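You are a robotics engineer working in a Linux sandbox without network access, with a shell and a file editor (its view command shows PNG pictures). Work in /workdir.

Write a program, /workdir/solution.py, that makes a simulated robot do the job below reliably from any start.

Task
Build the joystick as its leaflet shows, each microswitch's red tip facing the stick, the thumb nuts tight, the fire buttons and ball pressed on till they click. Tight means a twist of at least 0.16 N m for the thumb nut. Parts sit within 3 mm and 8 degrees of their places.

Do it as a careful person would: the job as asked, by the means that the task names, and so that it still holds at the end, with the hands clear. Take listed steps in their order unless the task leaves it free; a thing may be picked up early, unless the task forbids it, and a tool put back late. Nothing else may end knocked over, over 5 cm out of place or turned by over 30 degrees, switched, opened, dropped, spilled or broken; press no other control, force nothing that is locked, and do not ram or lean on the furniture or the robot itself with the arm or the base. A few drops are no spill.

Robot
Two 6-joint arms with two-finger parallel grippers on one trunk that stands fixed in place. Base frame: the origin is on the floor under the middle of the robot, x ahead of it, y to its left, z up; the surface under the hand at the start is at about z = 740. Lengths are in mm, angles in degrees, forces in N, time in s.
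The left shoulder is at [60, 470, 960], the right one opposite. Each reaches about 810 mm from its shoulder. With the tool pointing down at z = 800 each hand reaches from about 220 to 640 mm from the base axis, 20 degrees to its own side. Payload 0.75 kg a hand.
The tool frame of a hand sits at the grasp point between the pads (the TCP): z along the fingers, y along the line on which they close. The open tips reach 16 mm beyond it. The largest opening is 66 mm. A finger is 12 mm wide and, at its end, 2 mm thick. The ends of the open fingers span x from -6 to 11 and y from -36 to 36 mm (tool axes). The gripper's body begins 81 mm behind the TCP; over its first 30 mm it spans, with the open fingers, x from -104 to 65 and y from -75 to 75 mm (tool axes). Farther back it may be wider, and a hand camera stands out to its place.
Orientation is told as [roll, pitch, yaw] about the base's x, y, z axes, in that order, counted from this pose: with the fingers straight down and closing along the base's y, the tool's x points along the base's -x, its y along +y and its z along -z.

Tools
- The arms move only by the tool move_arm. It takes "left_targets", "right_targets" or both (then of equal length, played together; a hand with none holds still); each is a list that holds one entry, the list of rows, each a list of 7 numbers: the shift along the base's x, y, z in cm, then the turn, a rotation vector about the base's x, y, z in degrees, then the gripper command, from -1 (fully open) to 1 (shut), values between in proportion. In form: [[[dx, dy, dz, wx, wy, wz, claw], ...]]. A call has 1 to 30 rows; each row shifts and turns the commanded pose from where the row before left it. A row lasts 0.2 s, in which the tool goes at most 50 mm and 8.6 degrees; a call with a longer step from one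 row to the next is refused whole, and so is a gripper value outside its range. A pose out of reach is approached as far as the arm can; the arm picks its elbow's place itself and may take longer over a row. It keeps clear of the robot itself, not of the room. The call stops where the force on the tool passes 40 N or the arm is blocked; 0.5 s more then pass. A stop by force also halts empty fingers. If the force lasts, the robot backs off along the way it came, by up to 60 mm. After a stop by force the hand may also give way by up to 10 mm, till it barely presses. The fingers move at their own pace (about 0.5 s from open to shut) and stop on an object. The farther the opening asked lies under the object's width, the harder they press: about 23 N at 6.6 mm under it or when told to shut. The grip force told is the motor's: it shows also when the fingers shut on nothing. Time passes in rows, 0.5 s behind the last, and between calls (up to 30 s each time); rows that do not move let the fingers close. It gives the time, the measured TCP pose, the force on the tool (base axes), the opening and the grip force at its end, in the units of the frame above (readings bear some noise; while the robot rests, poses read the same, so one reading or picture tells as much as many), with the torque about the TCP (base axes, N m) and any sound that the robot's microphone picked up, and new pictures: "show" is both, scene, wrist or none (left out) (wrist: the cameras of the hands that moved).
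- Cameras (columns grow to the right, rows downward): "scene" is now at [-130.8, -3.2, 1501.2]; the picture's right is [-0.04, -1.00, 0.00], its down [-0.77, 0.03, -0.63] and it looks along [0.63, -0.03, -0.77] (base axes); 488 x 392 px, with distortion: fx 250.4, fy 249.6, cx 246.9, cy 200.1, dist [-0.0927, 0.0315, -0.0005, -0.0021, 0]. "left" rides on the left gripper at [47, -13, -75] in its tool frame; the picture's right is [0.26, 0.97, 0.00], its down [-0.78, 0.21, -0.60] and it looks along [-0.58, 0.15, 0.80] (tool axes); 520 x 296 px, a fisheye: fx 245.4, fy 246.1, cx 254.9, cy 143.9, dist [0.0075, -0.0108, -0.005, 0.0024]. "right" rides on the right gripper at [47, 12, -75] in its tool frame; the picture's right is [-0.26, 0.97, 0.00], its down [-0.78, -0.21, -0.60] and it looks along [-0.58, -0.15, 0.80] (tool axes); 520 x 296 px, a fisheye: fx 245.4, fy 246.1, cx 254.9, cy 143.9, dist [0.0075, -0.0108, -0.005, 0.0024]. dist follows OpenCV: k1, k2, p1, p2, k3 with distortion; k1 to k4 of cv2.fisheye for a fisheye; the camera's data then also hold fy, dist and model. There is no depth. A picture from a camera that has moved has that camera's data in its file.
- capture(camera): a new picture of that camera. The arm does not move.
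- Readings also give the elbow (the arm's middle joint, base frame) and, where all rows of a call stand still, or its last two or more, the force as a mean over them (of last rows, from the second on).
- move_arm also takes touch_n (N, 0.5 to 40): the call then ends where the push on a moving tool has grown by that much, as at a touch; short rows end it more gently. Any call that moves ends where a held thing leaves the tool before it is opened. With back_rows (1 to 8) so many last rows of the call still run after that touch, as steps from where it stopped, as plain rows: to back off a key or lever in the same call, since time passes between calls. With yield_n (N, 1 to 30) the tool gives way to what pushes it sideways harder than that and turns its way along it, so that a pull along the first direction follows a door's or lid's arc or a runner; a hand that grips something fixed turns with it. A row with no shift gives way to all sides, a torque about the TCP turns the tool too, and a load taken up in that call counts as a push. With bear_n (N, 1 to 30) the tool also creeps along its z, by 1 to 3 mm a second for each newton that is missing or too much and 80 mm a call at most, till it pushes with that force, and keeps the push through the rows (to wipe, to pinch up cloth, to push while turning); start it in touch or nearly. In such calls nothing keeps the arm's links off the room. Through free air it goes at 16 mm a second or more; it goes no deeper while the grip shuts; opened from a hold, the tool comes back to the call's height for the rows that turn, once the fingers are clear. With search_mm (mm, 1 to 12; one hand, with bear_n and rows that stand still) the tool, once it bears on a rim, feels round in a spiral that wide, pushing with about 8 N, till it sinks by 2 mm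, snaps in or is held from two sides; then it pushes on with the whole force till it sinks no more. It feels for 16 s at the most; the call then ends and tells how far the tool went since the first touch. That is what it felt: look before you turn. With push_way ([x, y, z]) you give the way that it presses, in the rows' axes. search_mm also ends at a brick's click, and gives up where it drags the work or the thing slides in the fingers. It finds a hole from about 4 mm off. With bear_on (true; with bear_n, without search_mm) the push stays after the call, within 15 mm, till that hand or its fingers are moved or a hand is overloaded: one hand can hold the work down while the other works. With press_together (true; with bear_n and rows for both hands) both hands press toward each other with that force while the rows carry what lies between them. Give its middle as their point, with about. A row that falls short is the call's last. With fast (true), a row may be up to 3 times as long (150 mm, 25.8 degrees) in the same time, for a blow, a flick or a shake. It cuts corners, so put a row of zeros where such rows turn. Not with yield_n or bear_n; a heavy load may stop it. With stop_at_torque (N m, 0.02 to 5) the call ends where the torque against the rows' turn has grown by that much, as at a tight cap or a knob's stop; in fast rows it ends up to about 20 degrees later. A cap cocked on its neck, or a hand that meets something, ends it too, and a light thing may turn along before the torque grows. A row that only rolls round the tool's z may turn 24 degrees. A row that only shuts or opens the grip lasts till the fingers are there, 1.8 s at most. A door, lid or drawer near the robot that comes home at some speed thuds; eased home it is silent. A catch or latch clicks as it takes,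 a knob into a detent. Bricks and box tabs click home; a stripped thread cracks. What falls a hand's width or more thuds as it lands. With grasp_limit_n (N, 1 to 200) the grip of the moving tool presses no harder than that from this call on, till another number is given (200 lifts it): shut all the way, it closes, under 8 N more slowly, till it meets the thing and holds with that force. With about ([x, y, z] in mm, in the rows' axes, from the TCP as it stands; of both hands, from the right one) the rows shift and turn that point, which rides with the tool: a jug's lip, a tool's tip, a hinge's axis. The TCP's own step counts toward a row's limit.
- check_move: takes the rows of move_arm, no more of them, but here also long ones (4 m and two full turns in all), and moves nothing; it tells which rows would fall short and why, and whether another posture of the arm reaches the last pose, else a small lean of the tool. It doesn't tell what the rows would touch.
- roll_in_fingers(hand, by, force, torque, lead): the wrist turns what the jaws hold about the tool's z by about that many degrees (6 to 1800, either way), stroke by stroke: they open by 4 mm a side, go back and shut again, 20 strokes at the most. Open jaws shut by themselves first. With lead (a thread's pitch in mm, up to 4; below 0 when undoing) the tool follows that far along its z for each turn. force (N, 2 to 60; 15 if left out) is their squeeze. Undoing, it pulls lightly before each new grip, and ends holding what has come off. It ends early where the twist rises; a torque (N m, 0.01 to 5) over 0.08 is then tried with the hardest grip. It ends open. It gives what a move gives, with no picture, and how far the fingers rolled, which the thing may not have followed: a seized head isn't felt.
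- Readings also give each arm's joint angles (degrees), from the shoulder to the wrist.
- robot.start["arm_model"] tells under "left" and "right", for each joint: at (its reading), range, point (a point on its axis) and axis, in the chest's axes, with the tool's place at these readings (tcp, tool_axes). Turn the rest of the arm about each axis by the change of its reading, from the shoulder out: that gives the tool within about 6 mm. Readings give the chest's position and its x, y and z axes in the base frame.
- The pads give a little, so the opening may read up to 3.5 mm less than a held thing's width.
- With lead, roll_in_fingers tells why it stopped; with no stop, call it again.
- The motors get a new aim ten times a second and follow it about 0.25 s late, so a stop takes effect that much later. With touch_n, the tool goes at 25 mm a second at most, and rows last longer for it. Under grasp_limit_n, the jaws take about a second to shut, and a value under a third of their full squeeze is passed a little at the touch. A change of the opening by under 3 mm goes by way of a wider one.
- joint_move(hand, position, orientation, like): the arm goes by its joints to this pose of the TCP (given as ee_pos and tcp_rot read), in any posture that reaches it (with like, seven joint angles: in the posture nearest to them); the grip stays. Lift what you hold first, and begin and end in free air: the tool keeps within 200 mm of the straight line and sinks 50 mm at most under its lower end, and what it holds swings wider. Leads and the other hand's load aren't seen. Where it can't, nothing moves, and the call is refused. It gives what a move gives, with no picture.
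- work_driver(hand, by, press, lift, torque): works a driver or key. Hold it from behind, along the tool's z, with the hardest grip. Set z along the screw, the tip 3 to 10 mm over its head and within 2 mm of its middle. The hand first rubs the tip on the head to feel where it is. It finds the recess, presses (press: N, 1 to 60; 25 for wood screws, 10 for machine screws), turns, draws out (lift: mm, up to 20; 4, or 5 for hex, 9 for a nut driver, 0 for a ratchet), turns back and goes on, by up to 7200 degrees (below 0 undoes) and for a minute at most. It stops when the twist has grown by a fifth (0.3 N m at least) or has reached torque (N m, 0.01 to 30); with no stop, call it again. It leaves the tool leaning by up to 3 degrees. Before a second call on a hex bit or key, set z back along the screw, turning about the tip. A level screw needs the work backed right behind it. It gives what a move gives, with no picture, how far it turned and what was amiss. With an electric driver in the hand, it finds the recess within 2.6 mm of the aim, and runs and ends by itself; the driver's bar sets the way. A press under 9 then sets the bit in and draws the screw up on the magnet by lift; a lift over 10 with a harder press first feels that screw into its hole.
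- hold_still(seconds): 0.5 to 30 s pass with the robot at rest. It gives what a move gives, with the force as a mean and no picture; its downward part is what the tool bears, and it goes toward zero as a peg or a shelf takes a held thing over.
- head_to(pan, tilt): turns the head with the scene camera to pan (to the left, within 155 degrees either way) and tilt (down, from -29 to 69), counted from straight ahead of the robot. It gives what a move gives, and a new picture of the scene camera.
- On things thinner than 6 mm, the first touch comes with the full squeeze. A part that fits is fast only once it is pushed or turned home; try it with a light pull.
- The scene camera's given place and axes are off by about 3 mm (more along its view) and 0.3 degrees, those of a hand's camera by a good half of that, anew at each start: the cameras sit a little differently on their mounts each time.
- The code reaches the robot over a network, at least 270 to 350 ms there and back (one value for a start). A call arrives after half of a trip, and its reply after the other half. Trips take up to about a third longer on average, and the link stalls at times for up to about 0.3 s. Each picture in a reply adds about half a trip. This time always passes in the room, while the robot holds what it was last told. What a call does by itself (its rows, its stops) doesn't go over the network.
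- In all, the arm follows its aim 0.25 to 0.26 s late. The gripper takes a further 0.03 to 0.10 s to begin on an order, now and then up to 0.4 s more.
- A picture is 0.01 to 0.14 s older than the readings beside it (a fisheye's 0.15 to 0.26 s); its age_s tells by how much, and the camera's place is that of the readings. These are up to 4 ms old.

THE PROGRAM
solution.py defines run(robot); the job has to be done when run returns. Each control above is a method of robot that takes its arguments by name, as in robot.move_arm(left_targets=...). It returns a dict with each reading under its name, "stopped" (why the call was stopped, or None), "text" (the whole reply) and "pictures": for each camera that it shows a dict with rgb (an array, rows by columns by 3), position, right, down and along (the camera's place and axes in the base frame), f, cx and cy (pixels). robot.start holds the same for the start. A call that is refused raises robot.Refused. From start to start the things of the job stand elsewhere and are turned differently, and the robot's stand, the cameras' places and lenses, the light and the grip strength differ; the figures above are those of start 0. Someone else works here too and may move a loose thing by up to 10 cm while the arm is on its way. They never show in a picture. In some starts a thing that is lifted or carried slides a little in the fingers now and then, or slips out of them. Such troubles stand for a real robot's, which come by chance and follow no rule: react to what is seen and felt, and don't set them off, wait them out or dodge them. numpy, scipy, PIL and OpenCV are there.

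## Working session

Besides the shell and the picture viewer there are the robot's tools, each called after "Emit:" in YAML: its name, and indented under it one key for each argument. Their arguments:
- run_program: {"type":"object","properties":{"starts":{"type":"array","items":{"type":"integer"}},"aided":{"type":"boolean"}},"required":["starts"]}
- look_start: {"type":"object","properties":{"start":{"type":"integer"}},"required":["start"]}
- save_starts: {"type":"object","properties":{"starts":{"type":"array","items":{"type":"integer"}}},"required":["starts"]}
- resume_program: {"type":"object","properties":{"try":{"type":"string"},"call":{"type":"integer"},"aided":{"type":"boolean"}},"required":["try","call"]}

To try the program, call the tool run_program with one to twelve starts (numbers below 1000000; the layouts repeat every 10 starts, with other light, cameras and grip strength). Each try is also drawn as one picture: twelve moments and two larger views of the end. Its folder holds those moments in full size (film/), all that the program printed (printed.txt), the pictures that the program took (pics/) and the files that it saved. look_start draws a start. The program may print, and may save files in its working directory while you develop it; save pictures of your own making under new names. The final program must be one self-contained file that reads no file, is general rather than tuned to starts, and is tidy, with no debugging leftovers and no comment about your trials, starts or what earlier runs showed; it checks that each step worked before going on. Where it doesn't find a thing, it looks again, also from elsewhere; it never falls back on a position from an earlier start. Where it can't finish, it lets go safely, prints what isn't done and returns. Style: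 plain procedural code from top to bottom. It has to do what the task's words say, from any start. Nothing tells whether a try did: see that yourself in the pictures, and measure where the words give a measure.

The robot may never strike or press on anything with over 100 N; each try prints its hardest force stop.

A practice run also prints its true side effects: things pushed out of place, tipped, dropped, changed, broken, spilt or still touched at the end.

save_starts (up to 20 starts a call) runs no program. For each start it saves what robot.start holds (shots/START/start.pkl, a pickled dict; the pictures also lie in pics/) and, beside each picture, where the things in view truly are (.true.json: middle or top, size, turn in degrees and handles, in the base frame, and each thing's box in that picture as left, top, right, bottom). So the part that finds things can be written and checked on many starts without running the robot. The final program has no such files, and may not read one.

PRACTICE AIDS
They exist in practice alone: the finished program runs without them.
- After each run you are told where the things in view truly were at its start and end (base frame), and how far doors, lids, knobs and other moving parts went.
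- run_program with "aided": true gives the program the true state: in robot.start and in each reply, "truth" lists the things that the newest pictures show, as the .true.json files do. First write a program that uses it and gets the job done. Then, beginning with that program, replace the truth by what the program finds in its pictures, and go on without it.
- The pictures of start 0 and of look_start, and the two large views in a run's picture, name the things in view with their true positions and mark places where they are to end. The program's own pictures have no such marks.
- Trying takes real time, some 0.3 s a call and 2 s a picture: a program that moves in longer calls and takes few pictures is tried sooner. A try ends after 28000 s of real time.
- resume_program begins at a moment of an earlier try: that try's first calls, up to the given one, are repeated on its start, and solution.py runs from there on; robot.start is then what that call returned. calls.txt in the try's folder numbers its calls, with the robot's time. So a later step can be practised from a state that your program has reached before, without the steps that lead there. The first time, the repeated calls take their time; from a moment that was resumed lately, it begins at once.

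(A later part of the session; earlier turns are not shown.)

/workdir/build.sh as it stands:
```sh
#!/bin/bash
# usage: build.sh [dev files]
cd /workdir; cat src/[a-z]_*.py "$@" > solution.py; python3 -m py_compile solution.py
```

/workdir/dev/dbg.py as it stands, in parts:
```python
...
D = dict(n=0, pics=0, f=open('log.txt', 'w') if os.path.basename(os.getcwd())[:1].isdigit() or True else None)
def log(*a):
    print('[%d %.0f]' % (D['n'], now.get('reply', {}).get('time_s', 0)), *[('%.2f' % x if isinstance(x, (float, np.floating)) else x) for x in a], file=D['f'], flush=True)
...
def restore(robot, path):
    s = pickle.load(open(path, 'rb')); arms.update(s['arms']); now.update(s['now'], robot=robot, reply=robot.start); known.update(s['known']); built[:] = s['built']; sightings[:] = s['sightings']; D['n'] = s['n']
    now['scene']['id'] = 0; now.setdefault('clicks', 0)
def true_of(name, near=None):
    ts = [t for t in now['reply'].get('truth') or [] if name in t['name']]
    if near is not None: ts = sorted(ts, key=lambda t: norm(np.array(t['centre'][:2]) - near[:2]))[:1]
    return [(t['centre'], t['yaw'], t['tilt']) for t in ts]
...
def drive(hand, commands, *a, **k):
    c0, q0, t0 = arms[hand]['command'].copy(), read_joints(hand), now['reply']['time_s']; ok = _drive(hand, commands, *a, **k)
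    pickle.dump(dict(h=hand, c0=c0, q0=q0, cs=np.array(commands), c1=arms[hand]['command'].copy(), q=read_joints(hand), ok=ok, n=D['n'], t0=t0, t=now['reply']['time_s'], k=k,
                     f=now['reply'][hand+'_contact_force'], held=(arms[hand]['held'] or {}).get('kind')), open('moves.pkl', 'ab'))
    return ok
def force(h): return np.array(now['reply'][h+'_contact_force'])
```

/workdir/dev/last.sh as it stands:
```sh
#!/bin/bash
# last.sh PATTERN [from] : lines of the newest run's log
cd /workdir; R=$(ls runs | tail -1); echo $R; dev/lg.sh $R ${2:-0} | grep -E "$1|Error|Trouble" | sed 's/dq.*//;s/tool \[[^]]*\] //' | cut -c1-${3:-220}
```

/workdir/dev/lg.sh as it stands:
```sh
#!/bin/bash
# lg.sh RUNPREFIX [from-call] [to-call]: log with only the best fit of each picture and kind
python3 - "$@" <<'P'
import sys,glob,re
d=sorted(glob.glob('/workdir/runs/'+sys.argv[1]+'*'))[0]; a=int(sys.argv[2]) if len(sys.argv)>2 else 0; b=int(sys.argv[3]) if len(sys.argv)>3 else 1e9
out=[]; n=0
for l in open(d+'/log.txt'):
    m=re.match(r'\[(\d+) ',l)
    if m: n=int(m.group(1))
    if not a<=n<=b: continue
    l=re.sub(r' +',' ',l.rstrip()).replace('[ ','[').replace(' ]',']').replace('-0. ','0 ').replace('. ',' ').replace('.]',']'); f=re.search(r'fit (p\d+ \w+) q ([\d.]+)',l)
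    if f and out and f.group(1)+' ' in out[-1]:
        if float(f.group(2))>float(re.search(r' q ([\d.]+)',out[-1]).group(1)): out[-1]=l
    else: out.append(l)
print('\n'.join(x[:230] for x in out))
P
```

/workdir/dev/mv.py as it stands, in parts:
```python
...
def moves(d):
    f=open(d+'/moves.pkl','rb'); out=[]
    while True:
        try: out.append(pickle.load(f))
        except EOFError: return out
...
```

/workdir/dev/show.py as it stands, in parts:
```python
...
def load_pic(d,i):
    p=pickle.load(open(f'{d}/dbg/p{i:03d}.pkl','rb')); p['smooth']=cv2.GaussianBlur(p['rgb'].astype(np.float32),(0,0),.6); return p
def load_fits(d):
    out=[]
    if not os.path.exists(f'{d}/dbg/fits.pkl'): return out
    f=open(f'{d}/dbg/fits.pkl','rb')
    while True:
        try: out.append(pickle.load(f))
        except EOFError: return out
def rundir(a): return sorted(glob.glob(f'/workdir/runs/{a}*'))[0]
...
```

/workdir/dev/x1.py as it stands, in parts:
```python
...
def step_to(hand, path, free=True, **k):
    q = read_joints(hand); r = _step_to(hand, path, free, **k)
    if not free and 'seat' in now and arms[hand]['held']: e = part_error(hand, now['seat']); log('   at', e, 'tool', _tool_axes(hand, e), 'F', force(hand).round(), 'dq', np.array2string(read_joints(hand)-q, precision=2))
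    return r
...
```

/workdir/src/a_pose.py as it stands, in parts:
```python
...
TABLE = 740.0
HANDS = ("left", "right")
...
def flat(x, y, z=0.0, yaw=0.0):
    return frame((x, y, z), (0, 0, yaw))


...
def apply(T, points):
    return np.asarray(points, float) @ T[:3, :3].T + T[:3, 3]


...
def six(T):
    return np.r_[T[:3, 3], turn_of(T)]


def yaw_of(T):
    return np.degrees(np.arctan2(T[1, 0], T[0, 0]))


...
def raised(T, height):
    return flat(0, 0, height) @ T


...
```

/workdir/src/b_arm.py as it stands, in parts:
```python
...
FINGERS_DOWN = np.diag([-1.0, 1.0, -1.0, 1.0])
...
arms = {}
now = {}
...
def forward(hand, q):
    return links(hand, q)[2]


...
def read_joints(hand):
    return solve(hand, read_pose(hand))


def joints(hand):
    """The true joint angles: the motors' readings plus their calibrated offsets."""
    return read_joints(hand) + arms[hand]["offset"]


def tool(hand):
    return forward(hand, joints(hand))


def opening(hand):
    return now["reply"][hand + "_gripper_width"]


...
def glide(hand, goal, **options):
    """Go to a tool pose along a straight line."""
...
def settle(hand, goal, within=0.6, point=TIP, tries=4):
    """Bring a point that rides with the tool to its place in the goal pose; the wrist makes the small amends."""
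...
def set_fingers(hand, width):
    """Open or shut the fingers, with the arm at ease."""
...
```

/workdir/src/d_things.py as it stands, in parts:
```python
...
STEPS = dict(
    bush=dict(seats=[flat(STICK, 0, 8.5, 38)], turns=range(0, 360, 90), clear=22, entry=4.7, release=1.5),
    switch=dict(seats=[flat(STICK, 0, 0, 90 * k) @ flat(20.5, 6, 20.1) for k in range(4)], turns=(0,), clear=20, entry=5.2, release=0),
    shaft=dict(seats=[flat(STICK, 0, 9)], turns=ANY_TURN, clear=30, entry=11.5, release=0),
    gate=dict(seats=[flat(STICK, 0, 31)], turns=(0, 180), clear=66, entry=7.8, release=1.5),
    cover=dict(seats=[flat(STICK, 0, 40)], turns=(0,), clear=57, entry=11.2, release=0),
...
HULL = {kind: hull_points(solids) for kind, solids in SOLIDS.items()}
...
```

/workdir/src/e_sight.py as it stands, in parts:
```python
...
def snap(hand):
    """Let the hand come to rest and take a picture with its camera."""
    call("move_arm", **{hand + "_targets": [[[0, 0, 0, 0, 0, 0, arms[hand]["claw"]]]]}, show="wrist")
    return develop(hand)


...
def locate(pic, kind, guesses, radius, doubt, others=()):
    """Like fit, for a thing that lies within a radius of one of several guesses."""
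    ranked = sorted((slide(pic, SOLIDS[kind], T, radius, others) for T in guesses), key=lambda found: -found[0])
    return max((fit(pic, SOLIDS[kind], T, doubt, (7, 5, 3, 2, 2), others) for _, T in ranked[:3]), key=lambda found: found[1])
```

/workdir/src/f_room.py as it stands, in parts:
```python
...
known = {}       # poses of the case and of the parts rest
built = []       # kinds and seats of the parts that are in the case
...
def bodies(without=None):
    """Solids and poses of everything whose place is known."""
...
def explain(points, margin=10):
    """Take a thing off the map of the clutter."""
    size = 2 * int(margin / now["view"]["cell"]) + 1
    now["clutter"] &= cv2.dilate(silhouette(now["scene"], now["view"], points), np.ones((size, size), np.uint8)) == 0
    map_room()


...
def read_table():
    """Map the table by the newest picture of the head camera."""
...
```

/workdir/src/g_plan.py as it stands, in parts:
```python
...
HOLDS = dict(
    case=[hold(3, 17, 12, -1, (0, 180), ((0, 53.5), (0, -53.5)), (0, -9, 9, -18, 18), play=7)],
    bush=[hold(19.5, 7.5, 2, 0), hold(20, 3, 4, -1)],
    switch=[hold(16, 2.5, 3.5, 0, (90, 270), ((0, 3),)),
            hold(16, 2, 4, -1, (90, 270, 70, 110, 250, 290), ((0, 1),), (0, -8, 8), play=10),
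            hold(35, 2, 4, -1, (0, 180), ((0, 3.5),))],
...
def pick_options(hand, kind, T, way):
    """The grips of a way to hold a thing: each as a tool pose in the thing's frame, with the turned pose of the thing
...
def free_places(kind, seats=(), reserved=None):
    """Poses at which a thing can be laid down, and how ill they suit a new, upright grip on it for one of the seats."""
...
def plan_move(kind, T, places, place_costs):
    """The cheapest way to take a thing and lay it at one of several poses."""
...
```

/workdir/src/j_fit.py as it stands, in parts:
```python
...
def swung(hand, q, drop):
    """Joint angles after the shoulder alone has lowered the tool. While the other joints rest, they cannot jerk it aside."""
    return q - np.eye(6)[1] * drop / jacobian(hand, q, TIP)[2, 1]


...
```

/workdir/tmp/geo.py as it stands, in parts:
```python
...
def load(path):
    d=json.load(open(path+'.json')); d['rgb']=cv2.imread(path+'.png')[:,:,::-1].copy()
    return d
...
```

```bash
cd /workdir; dev/last.sh "ROLL|NUT|CALL" 0 170
```

```text
034_start8
[551 1147] ROLL 19.43 159.92 [0.2 0 0.07] [-5.8 -14.3 8.4] 22.10 33.30
[556 1160] NUT 0.84 5.15 [-1.2 -0.9] [([282.0, 46.0, 797.0], -16.0, 0)] [([285.0, -33.0, 765.0], -88.0, 0)]
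[564 1179] ROLL 320 158.93 [-0.42 0.26 0.1] [1.2 -0.5 11.1] 22.60 32.90
[568 1191] NUT 0.81 4.17 [-1.3 -3.3] [([281.0, 43.0, 797.0], 23.0, 0)] [([282.0, -36.0, 765.0], -89.0, 0)]
[576 1210] ROLL 320 159.48 [-0.11 -0.04 0.1] [-2.5 -8.7 8.8] 22.40 32.70
[580 1222] NUT 0.71 3.88 [-3.1 -4.2] [([278.0, 38.0, 796.0], 66.0, 0)] [([279.0, -41.0, 765.0], -89.0, 0)]
[588 1240] ROLL 320 160.58 [0.14 -0.12 0.03] [-3.3 -7.4 1.9] 22.00 33.30
[592 1252] NUT 0.70 2.62 [-1.7 0.2] [([277.0, 39.0, 795.0], 105.0, 0)] [([279.0, -40.0, 765.0], -89.0, 0)]
[600 1271] ROLL 320 160.48 [-0.06 0.21 0.05] [-0.6 -4.4 7.4] 22.80 33.70
[604 1283] NUT 0.74 2.11 [-3.1 -2.5] [([273.0, 36.0, 794.0], 144.0, 0)] [([276.0, -43.0, 765.0], -88.0, 0)]
[612 1301] ROLL 320 159.60 [-0.23 -0.05 0.12] [0.9 1.2 8.8] 22.50 32.80
[616 1314] NUT 0.65 0.60 [-2 -0.4] [([272.0, 36.0, 793.0], -173.0, 0)] [([276.0, -43.0, 765.0], -87.0, 0)]
[622 1330] ROLL 320 160.22 [-0.49 0.08 0.16] [3.3 5.1 9.8] 22.50 32.90
[626 1342] NUT 0.52 -0.28 [-2.9 -1.2] [([269.0, 34.0, 792.0], -134.0, 0)] [([274.0, -44.0, 765.0], -86.0, 0)]
[632 1351] ROLL 20 -140.11 [-0.25 -0.05 0.1] [-1.5 -3.1 7.7] 22.60 32.70
[633 1353] ROLL 20 -119.39 [0.2 0.03 0.02] [-3 -9.7 4.6] 22.60 32.80
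[634 1355] ROLL 20 -99.86 [0.05 0.07 0.07] [-0.5 -2 5.2] 22.60 32.90
[635 1357] ROLL 20 -79.82 [-0.08 0 0.05] [0.4 -1.5 5.1] 22.60 33.10
[636 1359] ROLL 20 -59.88 [-0.18 0.13 0.08] [0 -0.1 5.5] 22.60 33.30
[637 1361] ROLL 20 -39.45 [-0.2 0.33 0.02] [0.6 2.8 4.1] 22.60 33.80
[638 1363] ROLL 20 -19.64 [0.26 0.12 0.12] [-1.7 -4.8 2.2] 22.60 33.00
[639 1365] ROLL 20 0.46 [0.08 0.15 0.11] [0.6 1.2 2.8] 22.60 33.60
[640 1367] ROLL 20 20.56 [0.1 -0.03 0.07] [0.7 2.6 5.9] 22.60 33.20
[641 1369] ROLL 20 40.67 [0.38 -0.15 0.08] [-3.7 -9.9 2.4] 22.60 32.90
[642 1371] ROLL 20 60.50 [-0.35 0.09 0.12] [4.8 8.8 7.7] 22.60 33.50
[643 1374] ROLL 20 79.68 [-0.04 0.06 0.23] [2.9 3.6 7.7] 22.60 33.20
[646 1383] NUT 0.19 -0.17 [2.5 -3.5] [([299.0, 17.0, 791.0], -21.0, 0)] [([294.0, -62.0, 765.0], -94.0, 0)]
[653 1393] ROLL 6 -155.23 [0.32 -0.03 0.03] [-9.1 -13.7 5.1] 0.00 18.20
[654 1394] ROLL 6 -149.60 [0.32 -0.17 0.12] [-8.5 -13.6 5.7] 0.00 18.40
[655 1396] ROLL 6 -143.49 [0.27 -0.17 0.08] [-8.6 -13.4 5.1] 0.00 18.40
[656 1398] ROLL 6 -137.51 [-0.42 0.22 0.09] [1.2 12.1 11] 0.00 18.10
[657 1399] ROLL 6 -131.67 [0.29 -0.16 0.08] [-6.2 -7.3 5.4] 0.00 18.40
[660 1404] NUT 0.11 0.06 [1.9 -6.2] [([306.0, 22.0, 791.0], -3.0, 0)] [([313.0, -57.0, 765.0], -85.0, 0)]
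[666 1412] ROLL 6 -153.35 [-0.35 0.05 0.1] [0.1 1.9 6] 0.20 23.60
[667 1414] ROLL 6 -147.03 [0.29 -0.05 0.01] [-5 -10 2.5] 0.20 24.20
[668 1416] ROLL 6 -140.73 [0.33 -0.1 0.02] [-4.1 -9.3 2] 0.20 24.30
[669 1418] ROLL 6 -135.04 [0.12 0 0] [-2.3 -3.6 3.4] 0.20 24.60
[670 1419] ROLL 6 -129.23 [0.28 -0.1 0] [-5 -12 2.4] 0.20 23.90
[673 1424] NUT 0.16 0.15 [-3.2 -1.9] [([304.0, 22.0, 791.0], -3.0, 0)] [([312.0, -57.0, 765.0], -84.0, 0)]
[680 1433] ROLL 6 -153.73 [0.29 -0.05 -0.03] [-3.8 -10 1.4] 0.00 23.60
[681 1435] ROLL 6 -148.18 [-0.31 0.06 0.08] [0.8 2.5 2.5] 0.00 23.70
[682 1437] ROLL 6 -141.77 [0.34 -0.05 0] [-5.3 -12.3 1.3] 0.00 23.30
[683 1438] ROLL 6 -135.76 [-0.16 -0.01 0.06] [-1.6 -1.2 2] 0.00 24.20
[684 1440] ROLL 6 -130.01 [-0.06 -0.04 0.04] [-3.2 -4.6 2.3] 0.00 23.70
[687 1444] NUT 0.08 0.11 [-0.2 0.7] [([304.0, 26.0, 791.0], -6.0, 0)] [([308.0, -53.0, 765.0], -87.0, 0)]
[694 1454] ROLL 6 -154.57 [0.1 0.02 -0.02] [-1.8 -4.1 4.3] 0.10 25.40
[695 1456] ROLL 6 -148.28 [0.33 -0.1 -0.01] [-5.4 -13.2 1.9] 0.10 24.60
[696 1457] ROLL 6 -142.25 [-0.33 0 0.06] [0.3 3.4 4.2] 0.10 25.10
[697 1459] ROLL 6 -136.58 [-0.39 0.18 0.06] [2.5 8 7.3] 0.10 25.80
[698 1461] ROLL 6 -130.24 [0.33 -0.06 -0.01] [-4.8 -13.3 1.1] 0.10 24.90
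[701 1465] NUT 0.16 0.32 [-0.3 4.9] [([304.0, 26.0, 791.0], -6.0, 0)] [([307.0, -53.0, 765.0], -88.0, 0)]
```

```bash
cd /workdir/dev && cat lib.py | head -20; cat > mv5.py <<'E'
from lib import *
from show import rundir
import sys
d=rundir(sys.argv[1]); a,b=int(sys.argv[2]),int(sys.argv[3]); f=open(d+'/moves.pkl','rb')
s=pickle.load(open(sorted(glob.glob(d+'/cp_*.pkl')+glob.glob('/workdir/runs/030_start8/cp_*.pkl'))[0],'rb')); arms.update(s['arms'])
while True:
    try: m=pickle.load(f)
    except EOFError: break
    if a<=m['n']<=b:
        h=m['h']; o=arms[h]['offset']
        print(m['n'],h,'tip',apply(forward(h,m['q']+o),(0,0,12)).round(1),'cmd',apply(forward(h,m['c1']+o),(0,0,12)).round(1),'q',m['q'].round(1),'F',m['f'],m['ok'])
E
python3 mv5.py 034 612 653; python3 show.py 034 5 6 7 8 -s 1.2 -c 2
```

```text
import glob,pickle,json,sys
for f in sorted(glob.glob('/workdir/src/[a-z]_*.py')): exec(compile(open(f).read(),f,'exec'))
np.set_printoptions(suppress=True,linewidth=220,precision=2)
class Fake: pass
def load_start(s):
    Fake.start=pickle.load(open(f'/workdir/shots/{s}/start.pkl','rb')); now.update(robot=Fake,reply=Fake.start)
    for h in HANDS: set_up_arm(h)
def truth(s): return json.load(open(f'/workdir/shots/{s}/pics/000_scene.true.json'))['things']
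def overlay(p,items,s=2,g=.7,mask=True):
    im=(255*(p['rgb'][:,:,::-1]/255.)**g).astype(np.uint8); im=cv2.resize(im,None,fx=s,fy=s,interpolation=cv2.INTER_CUBIC)
    if mask: cv2.drawContours(im,cv2.findContours(cv2.resize(p['free'],None,fx=s,fy=s,interpolation=cv2.INTER_NEAREST),cv2.RETR_LIST,cv2.CHAIN_APPROX_NONE)[0],-1,(255,0,0),1)
    for k,(solids,T) in enumerate(items):
        e=visible_edges(p,solids,T,[it for j,it in enumerate(items) if j!=k],1.5)
        if e is None: continue
        for u in project(p,apply(T,e[0])): cv2.circle(im,tuple((((u+.5)*s-.5)*16).round().astype(int)),14,[(0,255,0),(255,0,255),(0,255,255),(255,255,0)][k%4],-1,cv2.LINE_AA,4)
    return im
def sheet(ims,c,path='/workdir/tmp/a.png'):
    h=max(i.shape[0] for i in ims); w=max(i.shape[1] for i in ims); ims=[cv2.copyMakeBorder(i,0,h-i.shape[0],0,w-i.shape[1],0) for i in ims]
    while len(ims)%c: ims.append(ims[0]*0)
    cv2.imwrite(path,np.vstack([np.hstack(ims[i:i+c]) for i in range(0,len(ims),c)]))
612 right tip [269.8  30.3 795.3] cmd [271.2  33.1 803. ] q [ 67.4 -30.3  51.    2.5  66.8 159.4] F [0.9, 1.2, 8.8] True
613 right tip [270.1  31.1 795.1] cmd [271.2  33.1 803. ] q [ 67.5 -30.2  50.9   2.4  66.7 159.9] F [0.2, -3.9, 2.8] True
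615 right tip [268.8  31.9 795.7] cmd [272.8  36.9 815.3] q [  67.6  -30.2   50.8    2.4   66.7 -159.7] F [0.8, 1.7, -0.5] True
617 right tip [266.6  32.2 794.9] cmd [271.3  38.2 825.1] q [  67.8  -30.9   52.3    2.4   65.2 -159.8] F [8.7, 19.6, -4.5] True
618 right tip [267.8  30.8 794.8] cmd [269.1  31.1 800.6] q [  67.9  -31.    52.5    1.9   65.1 -159.5] F [-2.4, -6.7, 2.3] True
619 right tip [267.8  29.9 793.9] cmd [269.1  31.1 800.6] q [  67.8  -30.8   52.4    1.9   65.4 -159.6] F [0.6, -2.8, 5.2] True
620 right tip [267.8  30.  793.9] cmd [268.7  30.5 798.6] q [  67.8  -30.8   52.4    1.9   65.4 -159.7] F [0.7, -0.9, 7.3] True
622 right tip [267.   27.7 792.6] cmd [268.7  30.5 798.6] q [ 67.9 -30.7  52.3   1.7  66.  160. ] F [3.3, 5.1, 9.8] True
623 right tip [266.8  29.  792.5] cmd [268.7  30.5 798.6] q [ 67.9 -30.7  52.4   1.9  65.6 160.3] F [0.2, -2.1, 4.0] True
625 right tip [263.9  29.9 791.3] cmd [269.2  33.3 811. ] q [  68.2  -30.6   52.5    2.    65.5 -159.9] F [-1.2, -3.1, -1.5] True
627 right tip [263.6  30.1 791.3] cmd [268.7  35.4 822.6] q [  68.3  -30.9   53.     1.7   64.9 -159.7] F [7.8, 18.1, -4.0] True
628 right tip [263.4  30.5 793.6] cmd [270.   34.6 825.3] q [  68.3  -31.1   53.     1.9   65.  -160.2] F [6.8, 16.2, -5.5] True
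629 right tip [265.1  29.6 793.5] cmd [269.   31.  812.6] q [  68.3  -31.1   53.     1.3   65.1 -159.6] F [1.3, 5.4, -0.5] True
630 right tip [265.7  29.1 793.5] cmd [269.   31.  812.6] q [  68.2  -31.1   53.     1.2   65.1 -159.5] F [2.9, 6.2, 0.3] True
631 right tip [265.7  29.1 793.3] cmd [268.1  28.1 798.7] q [  68.2  -31.1   53.1    1.2   65.1 -159.5] F [-0.9, -2.5, 6.6] True
632 right tip [265.2  29.7 793.3] cmd [268.1  28.1 798.7] q [  68.3  -31.1   53.     1.4   65.1 -140.3] F [-1.5, -3.1, 7.7] True
633 right tip [265.   30.2 793.2] cmd [268.1  28.1 798.7] q [  68.3  -31.1   53.     1.4   64.9 -119.6] F [-3.0, -9.7, 4.6] True
634 right tip [264.9  30.9 793. ] cmd [268.1  28.1 798.7] q [  68.3  -31.    52.8    1.5   64.9 -100.1] F [-0.5, -2.0, 5.2] True
635 right tip [265.   31.2 792.9] cmd [268.1  28.1 798.7] q [ 68.3 -30.9  52.8   1.4  64.9 -80. ] F [0.4, -1.5, 5.1] True
636 right tip [265.2  31.4 792.8] cmd [268.1  28.1 798.7] q [ 68.4 -30.9  52.8   1.3  64.8 -60.1] F [0.0, -0.1, 5.5] True
637 right tip [265.4  31.4 792.7] cmd [268.1  28.1 798.7] q [ 68.4 -30.9  52.8   1.2  64.7 -39.7] F [0.6, 2.8, 4.1] True
638 right tip [265.8  31.4 792.8] cmd [268.1  28.1 798.7] q [ 68.4 -30.9  52.7   1.1  64.8 -19.9] F [-1.7, -4.8, 2.2] True
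639 right tip [266.4  31.  792.7] cmd [268.1  28.1 798.7] q [ 68.3 -31.   52.9   1.   64.7   0.2] F [0.6, 1.2, 2.8] True
640 right tip [266.9  30.7 792.6] cmd [268.1  28.1 798.7] q [ 68.3 -31.   52.9   0.8  64.7  20.3] F [0.7, 2.6, 5.9] True
641 right tip [267.4  30.  792.6] cmd [268.1  28.1 798.7] q [ 68.3 -30.9  52.8   0.7  64.9  40.4] F [-3.7, -9.9, 2.4] True
642 right tip [267.6  29.5 792.5] cmd [268.1  28.1 798.7] q [ 68.3 -30.9  52.8   0.7  65.   60.3] F [4.8, 8.8, 7.7] True
643 right tip [267.4  29.5 792.1] cmd [268.1  28.1 798.7] q [ 68.3 -30.8  52.8   0.6  65.   79.5] F [2.9, 3.6, 7.7] True
644 right tip [265.   28.5 790.5] cmd [268.1  28.1 798.7] q [ 68.3 -30.7  52.8   1.1  65.3  80.3] F [-1.7, -9.1, 1.1] True
645 right tip [258.6  28.4 789.7] cmd [269.   31.2 809.5] q [  68.8  -30.6   52.9    1.6   65.8 -160.3] F [-2.3, -3.2, -0.8] True
647 right tip [258.7  25.6 793.4] cmd [271.6  27.1 822.8] q [  68.3  -32.5   55.8    2.5   63.5 -161.8] F [4.6, 21.8, -5.2] True
648 right tip [259.8  24.7 793.6] cmd [276.   23.9 812. ] q [  68.3  -32.7   56.     2.3   63.4 -161.2] F [-5.3, -0.1, 0.1] True
649 right tip [263.3  23.4 795.1] cmd [277.7  19.2 800.8] q [  67.9  -32.5   55.4    2.3   64.2 -161.5] F [-11.3, -14.5, 3.3] True
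650 right tip [263.5  23.5 795. ] cmd [277.1  19.4 798. ] q [  67.9  -32.5   55.4    2.1   64.2 -161.2] F [-12.0, -15.7, 6.4] True
651 right tip [270.8  18.7 789.8] cmd [277.1  19.4 798. ] q [  67.3  -31.9   55.2    1.2   64.3 -161.2] F [-4.6, -9.7, 2.6] True
652 right tip [271.4  18.4 789.3] cmd [282.7  14.  793. ] q [  67.2  -31.8   55.3    1.2   64.3 -161.3] F [-8.1, -9.8, 6.3] True
653 right tip [272.3  18.2 789.2] cmd [282.7  14.  793. ] q [  67.3  -31.8   55.2    0.9   64.3 -155.5] F [-9.1, -13.7, 5.1] True
```

View /workdir/tmp/a.png

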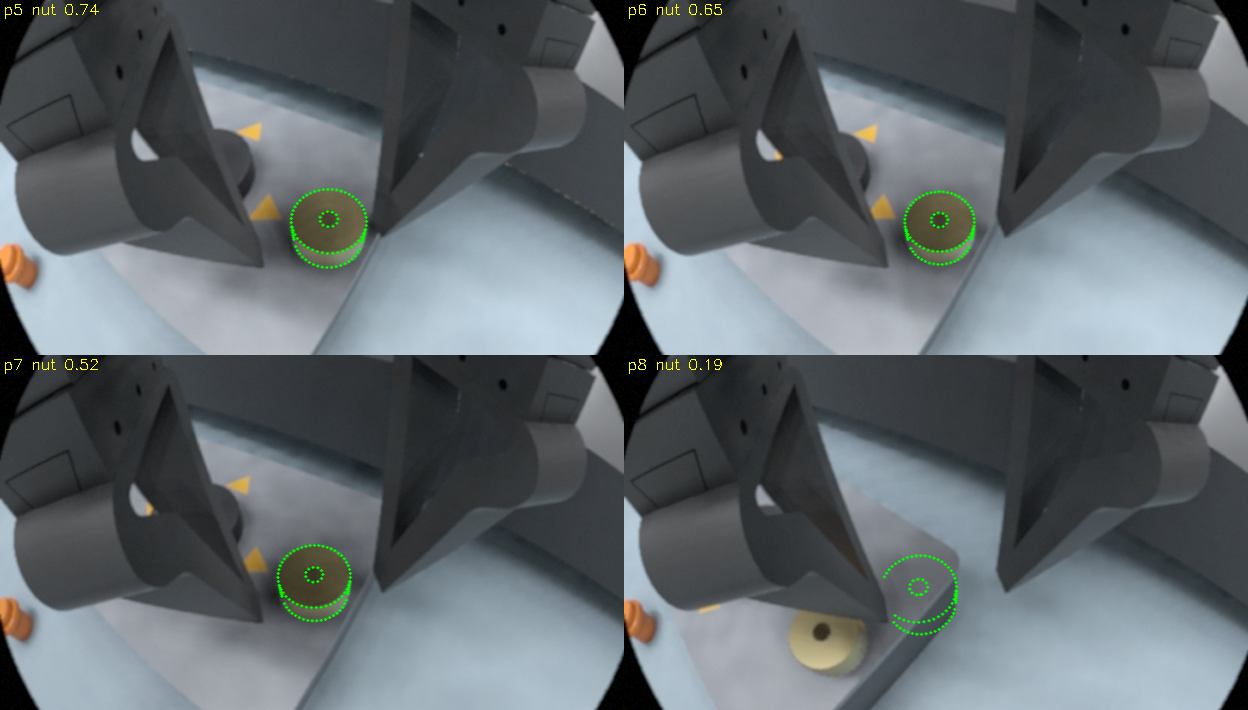

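```bash
cd /workdir && cat > dev/r8.py <<'E'
def twist(hand): return np.array(now['reply'][hand + '_wrist_torque'])
def regrip(hand, seat, height, x, roll=-110):
    step_to(hand, joints(hand), free=False); set_fingers(hand, 40); arms[hand]['held'] = None
    glide(hand, raised(tool(hand), 18), pace=0.3)
    step_to(hand, np.r_[joints(hand)[:5], roll])
    home = known['case'] @ seat
    T, quality, _ = locate(snap(hand), 'nut', [raised(home, height)], 10, (4, 4, 1.5, 0.5, 0.5, 1), bodies()); height = T[2, 3] - home[2, 3]
    known['case'] = flat(*(T - home)[:2, 3]) @ known['case']
    log('NUT', quality, height, (T - home)[:2, 3], true_of('nut', (known['case'] @ seat)[:3, 3]), true_of('case'))
    goal = flat(*apply(known["case"] @ seat, (0, 0, height + 23.5)), yaw_of(tool(hand) @ FINGERS_DOWN)) @ FINGERS_DOWN @ flat(-x, 0)
    glide(hand, raised(goal, 0.5), pace=0.2); settle(hand, goal, 0.6, (0, 0, 12), 2); set_fingers(hand, 0)
    return height
def roll(hand, by):
    q = arms[hand]['command'] + np.eye(6)[5] * by
    drive(hand, [q] * 7); log('ROLL', by, joints(hand)[5], 'tz %.2f' % twist(hand)[2], 'lag %.2f' % (q - read_joints(hand))[5], force(hand), opening(hand), now['reply'][hand + '_grip_force'])
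    return twist(hand)[2]
def run(robot):
    try:
        restore(robot, '/workdir/runs/034_start8/cp_near.pkl'); hand, seat = now['hand'], STEPS['nut']['seats'][now['i']]; height = 0
        f = open('/workdir/runs/034_start8/moves.pkl', 'rb')
        while True:
            m = pickle.load(f)
            if m['n'] == 640: break
        arms[hand]['command'] = m['c1']; D['n'] = 640
        for i in range(5):
            height = regrip(hand, seat, height, 4)
            step_to(hand, swung(hand, joints(hand), 1.0), free=False)
            for _ in range(7): roll(hand, 6)
        regrip(hand, seat, height, 4)
    except Exception as e: log(traceback.format_exc())
E
./build.sh dev/dbg.py dev/x1.py dev/r8.py
```

```text
(no output)
```

Emit:
resume_program:
  try: "034_start8"
  call: 640
  aided: true

```text
start 8: the program ran to its end; ended at 1539 s after 93 calls; force stops 0; side effects: js nut0 is still touched; picture: runs/035_start8/film.png
truly, at the start (base frame, mm): joystick case middle [430.0, 142.0, 765.0], turned 15.0 degrees; centring bush middle [591.0, 205.0, 746.0], turned 50.0 degrees; microswitch middle [646.0, 222.0, 745.0], turned 170.0 degrees; microswitch middle [487.0, 357.0, 745.0], turned -160.0 degrees; microswitch middle [407.0, 321.0, 745.0], turned -109.0 degrees; microswitch middle [419.0, 514.0, 745.0], turned -97.0 degrees; stick shaft middle [640.0, 346.0, 788.0], turned -56.0 degrees; gate plate middle [607.0, 324.0, 761.0], turned -56.0 degrees; joystick cover middle [593.0, -184.0, 747.0], turned -92.0 degrees; dust washer middle [449.0, -224.0, 745.0], turned -133.0 degrees; thumb nut middle [538.0, -27.0, 747.0], turned -54.0 degrees; fire button middle [403.0, -129.0, 754.0], turned 141.0 degrees; thumb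 nut middle [582.0, 107.0, 747.0], turned -131.0 degrees; fire button middle [375.0, 26.0, 754.0], turned 135.0 degrees; ball top middle [469.0, -141.0, 756.0], turned -98.0 degrees; eight keycap middle [480.0, -318.0, 746.0], turned -105.0 degrees
truly, at the end (base frame, mm): joystick case middle [269.0, -55.0, 765.0], turned -91.0 degrees; stick shaft middle [269.0, -36.0, 788.0], turned 151.0 degrees; gate plate middle [270.0, -37.0, 774.0], turned -91.0 degrees; joystick cover middle [269.0, -54.0, 787.0], turned -90.0 degrees; thumb nut middle [271.0, 24.0, 791.0], turned -33.0 degrees; fire button middle [375.0, 26.0, 754.0], turned 135.0 degrees; parts rest middle [621.0, 335.0, 749.0], turned -56.0 degrees
```

```bash
cd /workdir; dev/last.sh "ROLL|NUT|CALL|settle" 0 170
```

```text
035_start8
[645 1377] NUT 0.98 -1.23 [-0.7 0.3] [([268.0, 34.0, 792.0], 46.0, 0)] [([274.0, -45.0, 765.0], -86.0, 0)]
[648 1383] settle [0.1 0.9 -0.6] -> [-0.1 0.4 -1.2] 2
[651 1388] ROLL 6 -105.37 tz 0.10 lag -0.37 [-1.1 -3.7 4.8] 22.10 33.20
[652 1390] ROLL 6 -98.88 tz 0.06 lag -0.86 [-2.8 -6.8 3.8] 22.10 33.10
[653 1392] ROLL 6 -93.50 tz 0.10 lag -0.24 [0.9 1.6 5.2] 22.10 32.70
[654 1394] ROLL 6 -87.37 tz 0.04 lag -0.38 [-4.2 -11.7 1.6] 22.10 33.40
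[655 1396] ROLL 6 -80.93 tz 0.05 lag -0.81 [-4.3 -10.9 1.7] 22.10 32.00
[656 1399] ROLL 6 -75.12 tz 0.08 lag -0.63 [1.2 -0.6 2.9] 22.10 32.60
[657 1401] ROLL 6 -69.10 tz 0.11 lag -0.65 [0.5 1.4 3.2] 22.10 32.80
[662 1409] NUT 0.98 -1.45 [-1.2 -0.7] [([266.0, 33.0, 791.0], 4.0, 0)] [([273.0, -46.0, 765.0], -86.0, 0)]
[665 1414] settle [-1.4 0.3 0.3] -> [0.2 -0.4 -0.3] 2
[668 1419] ROLL 6 -104.32 tz 0.07 lag -0.58 [-1.3 -8.6 3] 22.70 32.70
[669 1421] ROLL 6 -98.56 tz 0.14 lag -0.33 [-2.5 -7 3.5] 22.70 32.90
[670 1423] ROLL 6 -92.55 tz 0.11 lag -0.35 [-4.5 -9.5 3.5] 22.30 33.20
[671 1426] ROLL 6 -86.75 tz 0.13 lag -0.15 [1.9 4.2 5.6] 22.00 33.30
[672 1428] ROLL 6 -80.89 tz 0.19 lag -0.00 [4 13.3 6.9] 22.00 33.20
[673 1430] ROLL 6 -74.67 tz 0.21 lag -0.23 [1.9 6.5 6.4] 22.40 33.00
[674 1432] ROLL 6 -69.25 tz 0.28 lag 0.35 [1.6 4.6 8.8] 22.50 33.20
[679 1440] NUT 0.94 -1.45 [0.7 -1.8] [([267.0, 31.0, 791.0], -22.0, 0)] [([271.0, -48.0, 765.0], -87.0, 0)]
[682 1445] settle [0.3 0.8 0.1] -> [0.6 1.3 0.4] 2
[685 1450] ROLL 6 -105.19 tz 0.16 lag -0.29 [-5.8 -15 3.6] 22.40 33.30
[686 1452] ROLL 6 -99.96 tz 0.33 lag 0.48 [-2.3 -8.1 3.2] 22.50 33.00
[687 1454] ROLL 6 -93.68 tz 0.33 lag 0.20 [1.3 2.8 5.7] 22.90 33.50
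[688 1457] ROLL 6 -87.61 tz 0.31 lag 0.13 [0 2.4 5] 22.80 33.60
[689 1459] ROLL 6 -81.36 tz 0.18 lag -0.13 [-3.2 -4.9 2.6] 22.80 32.60
[690 1461] ROLL 6 -75.14 tz 0.15 lag -0.34 [-4.8 -8.4 1.6] 22.50 32.80
[691 1464] ROLL 6 -69.48 tz 0.21 lag -0.01 [6.2 16 8.4] 22.30 32.90
[696 1471] NUT 0.96 -1.30 [0 -0.4] [([267.0, 31.0, 791.0], -26.0, 0)] [([271.0, -48.0, 765.0], -87.0, 0)]
[699 1476] settle [0.7 1 0.9] -> [0.2 0.2 1] 2
[702 1481] ROLL 6 -104.98 tz 0.10 lag -0.37 [-0.7 -4.5 5] 22.50 32.80
[703 1484] ROLL 6 -99.53 tz 0.26 lag 0.17 [-1.5 -2.5 5.7] 22.10 33.10
[704 1486] ROLL 6 -93.78 tz 0.34 lag 0.43 [0.8 2.5 5.9] 22.30 32.70
[705 1488] ROLL 6 -87.84 tz 0.28 lag 0.49 [-1.2 -1 3.2] 22.80 32.70
[706 1491] ROLL 6 -81.09 tz 0.12 lag -0.26 [-1 2.5 2.8] 22.20 33.10
[707 1493] ROLL 6 -75.31 tz 0.19 lag -0.04 [-1.2 0.4 3.1] 22.00 32.40
[708 1495] ROLL 6 -69.68 tz 0.28 lag 0.33 [2.3 10.8 4.6] 22.00 32.70
[713 1503] NUT 0.91 -1.62 [1.4 -3.4] [([269.0, 28.0, 791.0], -29.0, 0)] [([270.0, -51.0, 765.0], -89.0, 0)]
[715 1506] settle [-1.3 -0.6 -0.2] -> [-0.1 -0.3 -0.7] 1
[718 1511] ROLL 6 -105.40 tz 0.15 lag -0.52 [0 0.3 3.8] 22.50 33.00
[719 1514] ROLL 6 -99.44 tz 0.10 lag -0.49 [0.5 2.4 7] 22.70 33.20
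[720 1516] ROLL 6 -94.03 tz 0.28 lag 0.10 [2.9 8.8 8.2] 22.40 33.40
[721 1518] ROLL 6 -88.38 tz 0.33 lag 0.46 [-5.6 -11.4 1.1] 22.40 33.30
[722 1520] ROLL 6 -82.32 tz 0.34 lag 0.39 [-2.2 -3.9 6] 22.30 33.30
[723 1523] ROLL 6 -75.65 tz 0.19 lag -0.28 [-4.5 -8 1.6] 22.30 32.50
[724 1525] ROLL 6 -69.88 tz 0.19 lag -0.05 [-4.1 -7.5 2.2] 21.90 32.70
[729 1533] NUT 0.93 -1.25 [2 -3.8] [([271.0, 24.0, 791.0], -33.0, 0)] [([269.0, -55.0, 765.0], -91.0, 0)]
[732 1538] settle [0.7 -0.1 0] -> [0 -0.3 0.1] 2
```

```bash
cd /workdir
dev/lg.sh 030 507 | grep -E " at |lined|hover|SEAT|TAKE" | sed 's/dq.*//' | cut -c1-150; cat dev/r5.py dev/lay.py; ls runs/028_start0; dev/lg.sh 028_start0 | tail -12 | cut -c1-200
```

```text
[511 1045] TAKE right nut cost 1.6 tilt 24 at [535.5 -35.9 740 0 45.2] q [42 -21 46 2 42 -4] to [425 -45 740 0 0]
[528 1087] TAKE right nut cost 0.0 tilt 0 at [423.5 -44.7 740 0 -179.9] q [50 -23 45 0 67 -131]
[538 1110] SEAT [-79 0 44 0 15] 0.00
[541 1120] hover [-2.5 1 24.3] in hand [1.7 -0.5 20.4]
[541 1120] CHECKPOINT hover_nut0
[545 1126] lined [-1.6 0.9 14.1] 2
[546 1129] at [0 0.2 7.2] tool [0 0.2] F [-3 -5 2] 
[547 1136] at [0.4 0.1 5.7] tool [-0.4 -0] F [4 9 8] 
[548 1142] at [0.5 0 5.7] tool [-0.5 -0.2] F [-6 -15 3] 
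[549 1144] at [0.4 0.1 5.7] tool [-0.4 0] F [-7 -20 5] 
[550 1145] at [0.3 0.1 5.7] tool [-0.3 0.1] F [-8 -18 6] 
def run(robot):
    try:
        setup(robot)
        for kind in ('bush', 'switch', 'shaft'):
            seats = list(STEPS[kind]['seats'])
            while seats: plain(kind, seats)
    except Exception as e: log(traceback.format_exc())
import json,glob,numpy as np,cv2
ims=[]
for s in range(10):
    d=json.load(open(f'shots/{s}/pics/000_scene.true.json'))['things']
    im=np.full((420,900,3),255,np.uint8)
    P=lambda x,y:(int(450-y*.72),int(400-(x-220)*.72))
    for sy in (470,-470):
        cv2.circle(im,P(60,sy),int(560*.72),(200,200,200),1); cv2.circle(im,P(60,sy),int(700*.72),(230,230,230),1)
    for t in d:
        c=t['centre']; sz=t['size']; a=np.radians(t.get('yaw',0)); R=np.array([[np.cos(a),-np.sin(a)],[np.sin(a),np.cos(a)]])
        pts=[P(*(c[:2]+R@np.array([i*sz[0]/2,j*sz[1]/2]))) for i,j in ((1,1),(1,-1),(-1,-1),(-1,1))]
        n=t['name']; col={'joystick case':(0,0,0),'microswitch':(0,0,255),'centring bush':(255,0,0),'thumb nut':(0,150,150),'fire button':(0,120,255),'ball top':(120,0,200),'dust washer':(150,150,0),'joystick cover':(100,100,100),'gate plate':(0,200,230)}.get(n,(0,180,0))
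        cv2.polylines(im,[np.array(pts)],True,col,2)
        if n=='joystick case':
            cv2.line(im,P(*c[:2]),P(*(c[:2]+R@[80,0])),col,1); print(s,c[:2],t['yaw'],round(min(np.hypot(c[0]-60,c[1]-470),np.hypot(c[0]-60,c[1]+470))))
    cv2.putText(im,str(s),(5,25),0,1,(0,0,0),2); cv2.rectangle(im,(0,0),(899,419),(0,0,0)); ims.append(cv2.resize(im,None,fx=.8,fy=.8,interpolation=cv2.INTER_AREA))
cv2.imwrite('tmp/a.png',np.vstack([np.hstack(ims[i:i+2]) for i in range(0,10,2)]))
print(sorted(set(t['name'] for t in d)))
calls.txt
cp_bush1.pkl
cp_hover_bush0.pkl
cp_ready.pkl
dbg
film
film.png
log.txt
moves.pkl
pics
printed.txt
solution.py
 File "solution.py", line 1403, in plain
 hand, seat = bring(kind, seats); step = STEPS[kind]
 ~~~~~^^^^^^^^^^^^^
 File "solution.py", line 1385, in bring
 hand = fetch(kind, seats); step = STEPS[kind]; held = arms[hand]['held']
 File "solution.py", line 1382, in fetch
 near = shift(kind, T, *free_places(kind, seats))['to'][:2, 3]
 ~~~~~^^^^^^^^^^^^^^^^^^^^^^^^^^^^^^^^^^^^
 File "solution.py", line 1193, in shift
 raise Trouble(f"there is no way to move the {kind}")
<run_path>.Trouble: there is no way to move the switch
```

```bash
cd /workdir && python3 dev/lay.py >/dev/null; cp tmp/a.png tmp/b.png; grep -l -i drag dev/*.py; grep -n -i -B3 -A8 drag dev/r[1-4].py | head -40; cd dev; cat > p1.py <<'E'
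from lib import *
s=pickle.load(open('/workdir/runs/028_start0/cp_bush1.pkl','rb')); arms.update(s['arms']); now.update(s['now']); known.update(s['known']); built[:]=s['built']
from show import *
ps=[load_pic('/workdir/runs/028_start0',int(f[-7:-4])) for f in sorted(glob.glob('/workdir/runs/028_start0/dbg/p*.pkl'))]
p=[p for p in ps if p['camera']=='scene'][-1]; now['reply']['pictures']['scene']=p; read_table()
T=max([f for f in load_fits('/workdir/runs/028_start0') if f['kind']=='switch'],key=lambda f:f['q'])['T']; print(six(T), six(known['case']))
T=flat(*T[:2,3],TABLE,yaw_of(T)); explain(apply(T,HULL['switch']))
for h in HANDS:
    for w in HOLDS['switch']: print(h,np.sort(pick_options(h,'switch',T,w)[2])[:4])
pl,c=free_places('switch',STEPS['switch']['seats']); print(len(pl),np.sort(c)[:5], plan_move('switch',T,pl,c)['cost'])
im=np.clip(now['room']*4,0,255).astype(np.uint8)[::-1,::-1]; im=cv2.cvtColor(im,cv2.COLOR_GRAY2BGR); im[now['clutter'][::-1,::-1]]=(0,0,255)
for P in (apply(T,HULL['switch']),apply(known['case'],HULL['case'])):
    for x,y in ((P[:,:2]-now['view']['corner'])/2).astype(int): im[-x,-y]=(0,255,0)
cv2.imwrite('../tmp/a.png',cv2.resize(im,None,fx=2,fy=2,interpolation=0))
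E
python3 p1.py
```

```text
[630.28  46.58 740.3    0.06  -0.04 -81.59] [ 275.95  -30.83  740.92   -0.1     0.37 -101.89]
left [inf inf inf inf]
left [inf inf inf inf]
left [inf inf inf inf]
right [inf inf inf inf]
right [inf inf inf inf]
right [inf inf inf inf]
5400 [0. 0. 0. 0. 0.] inf
```

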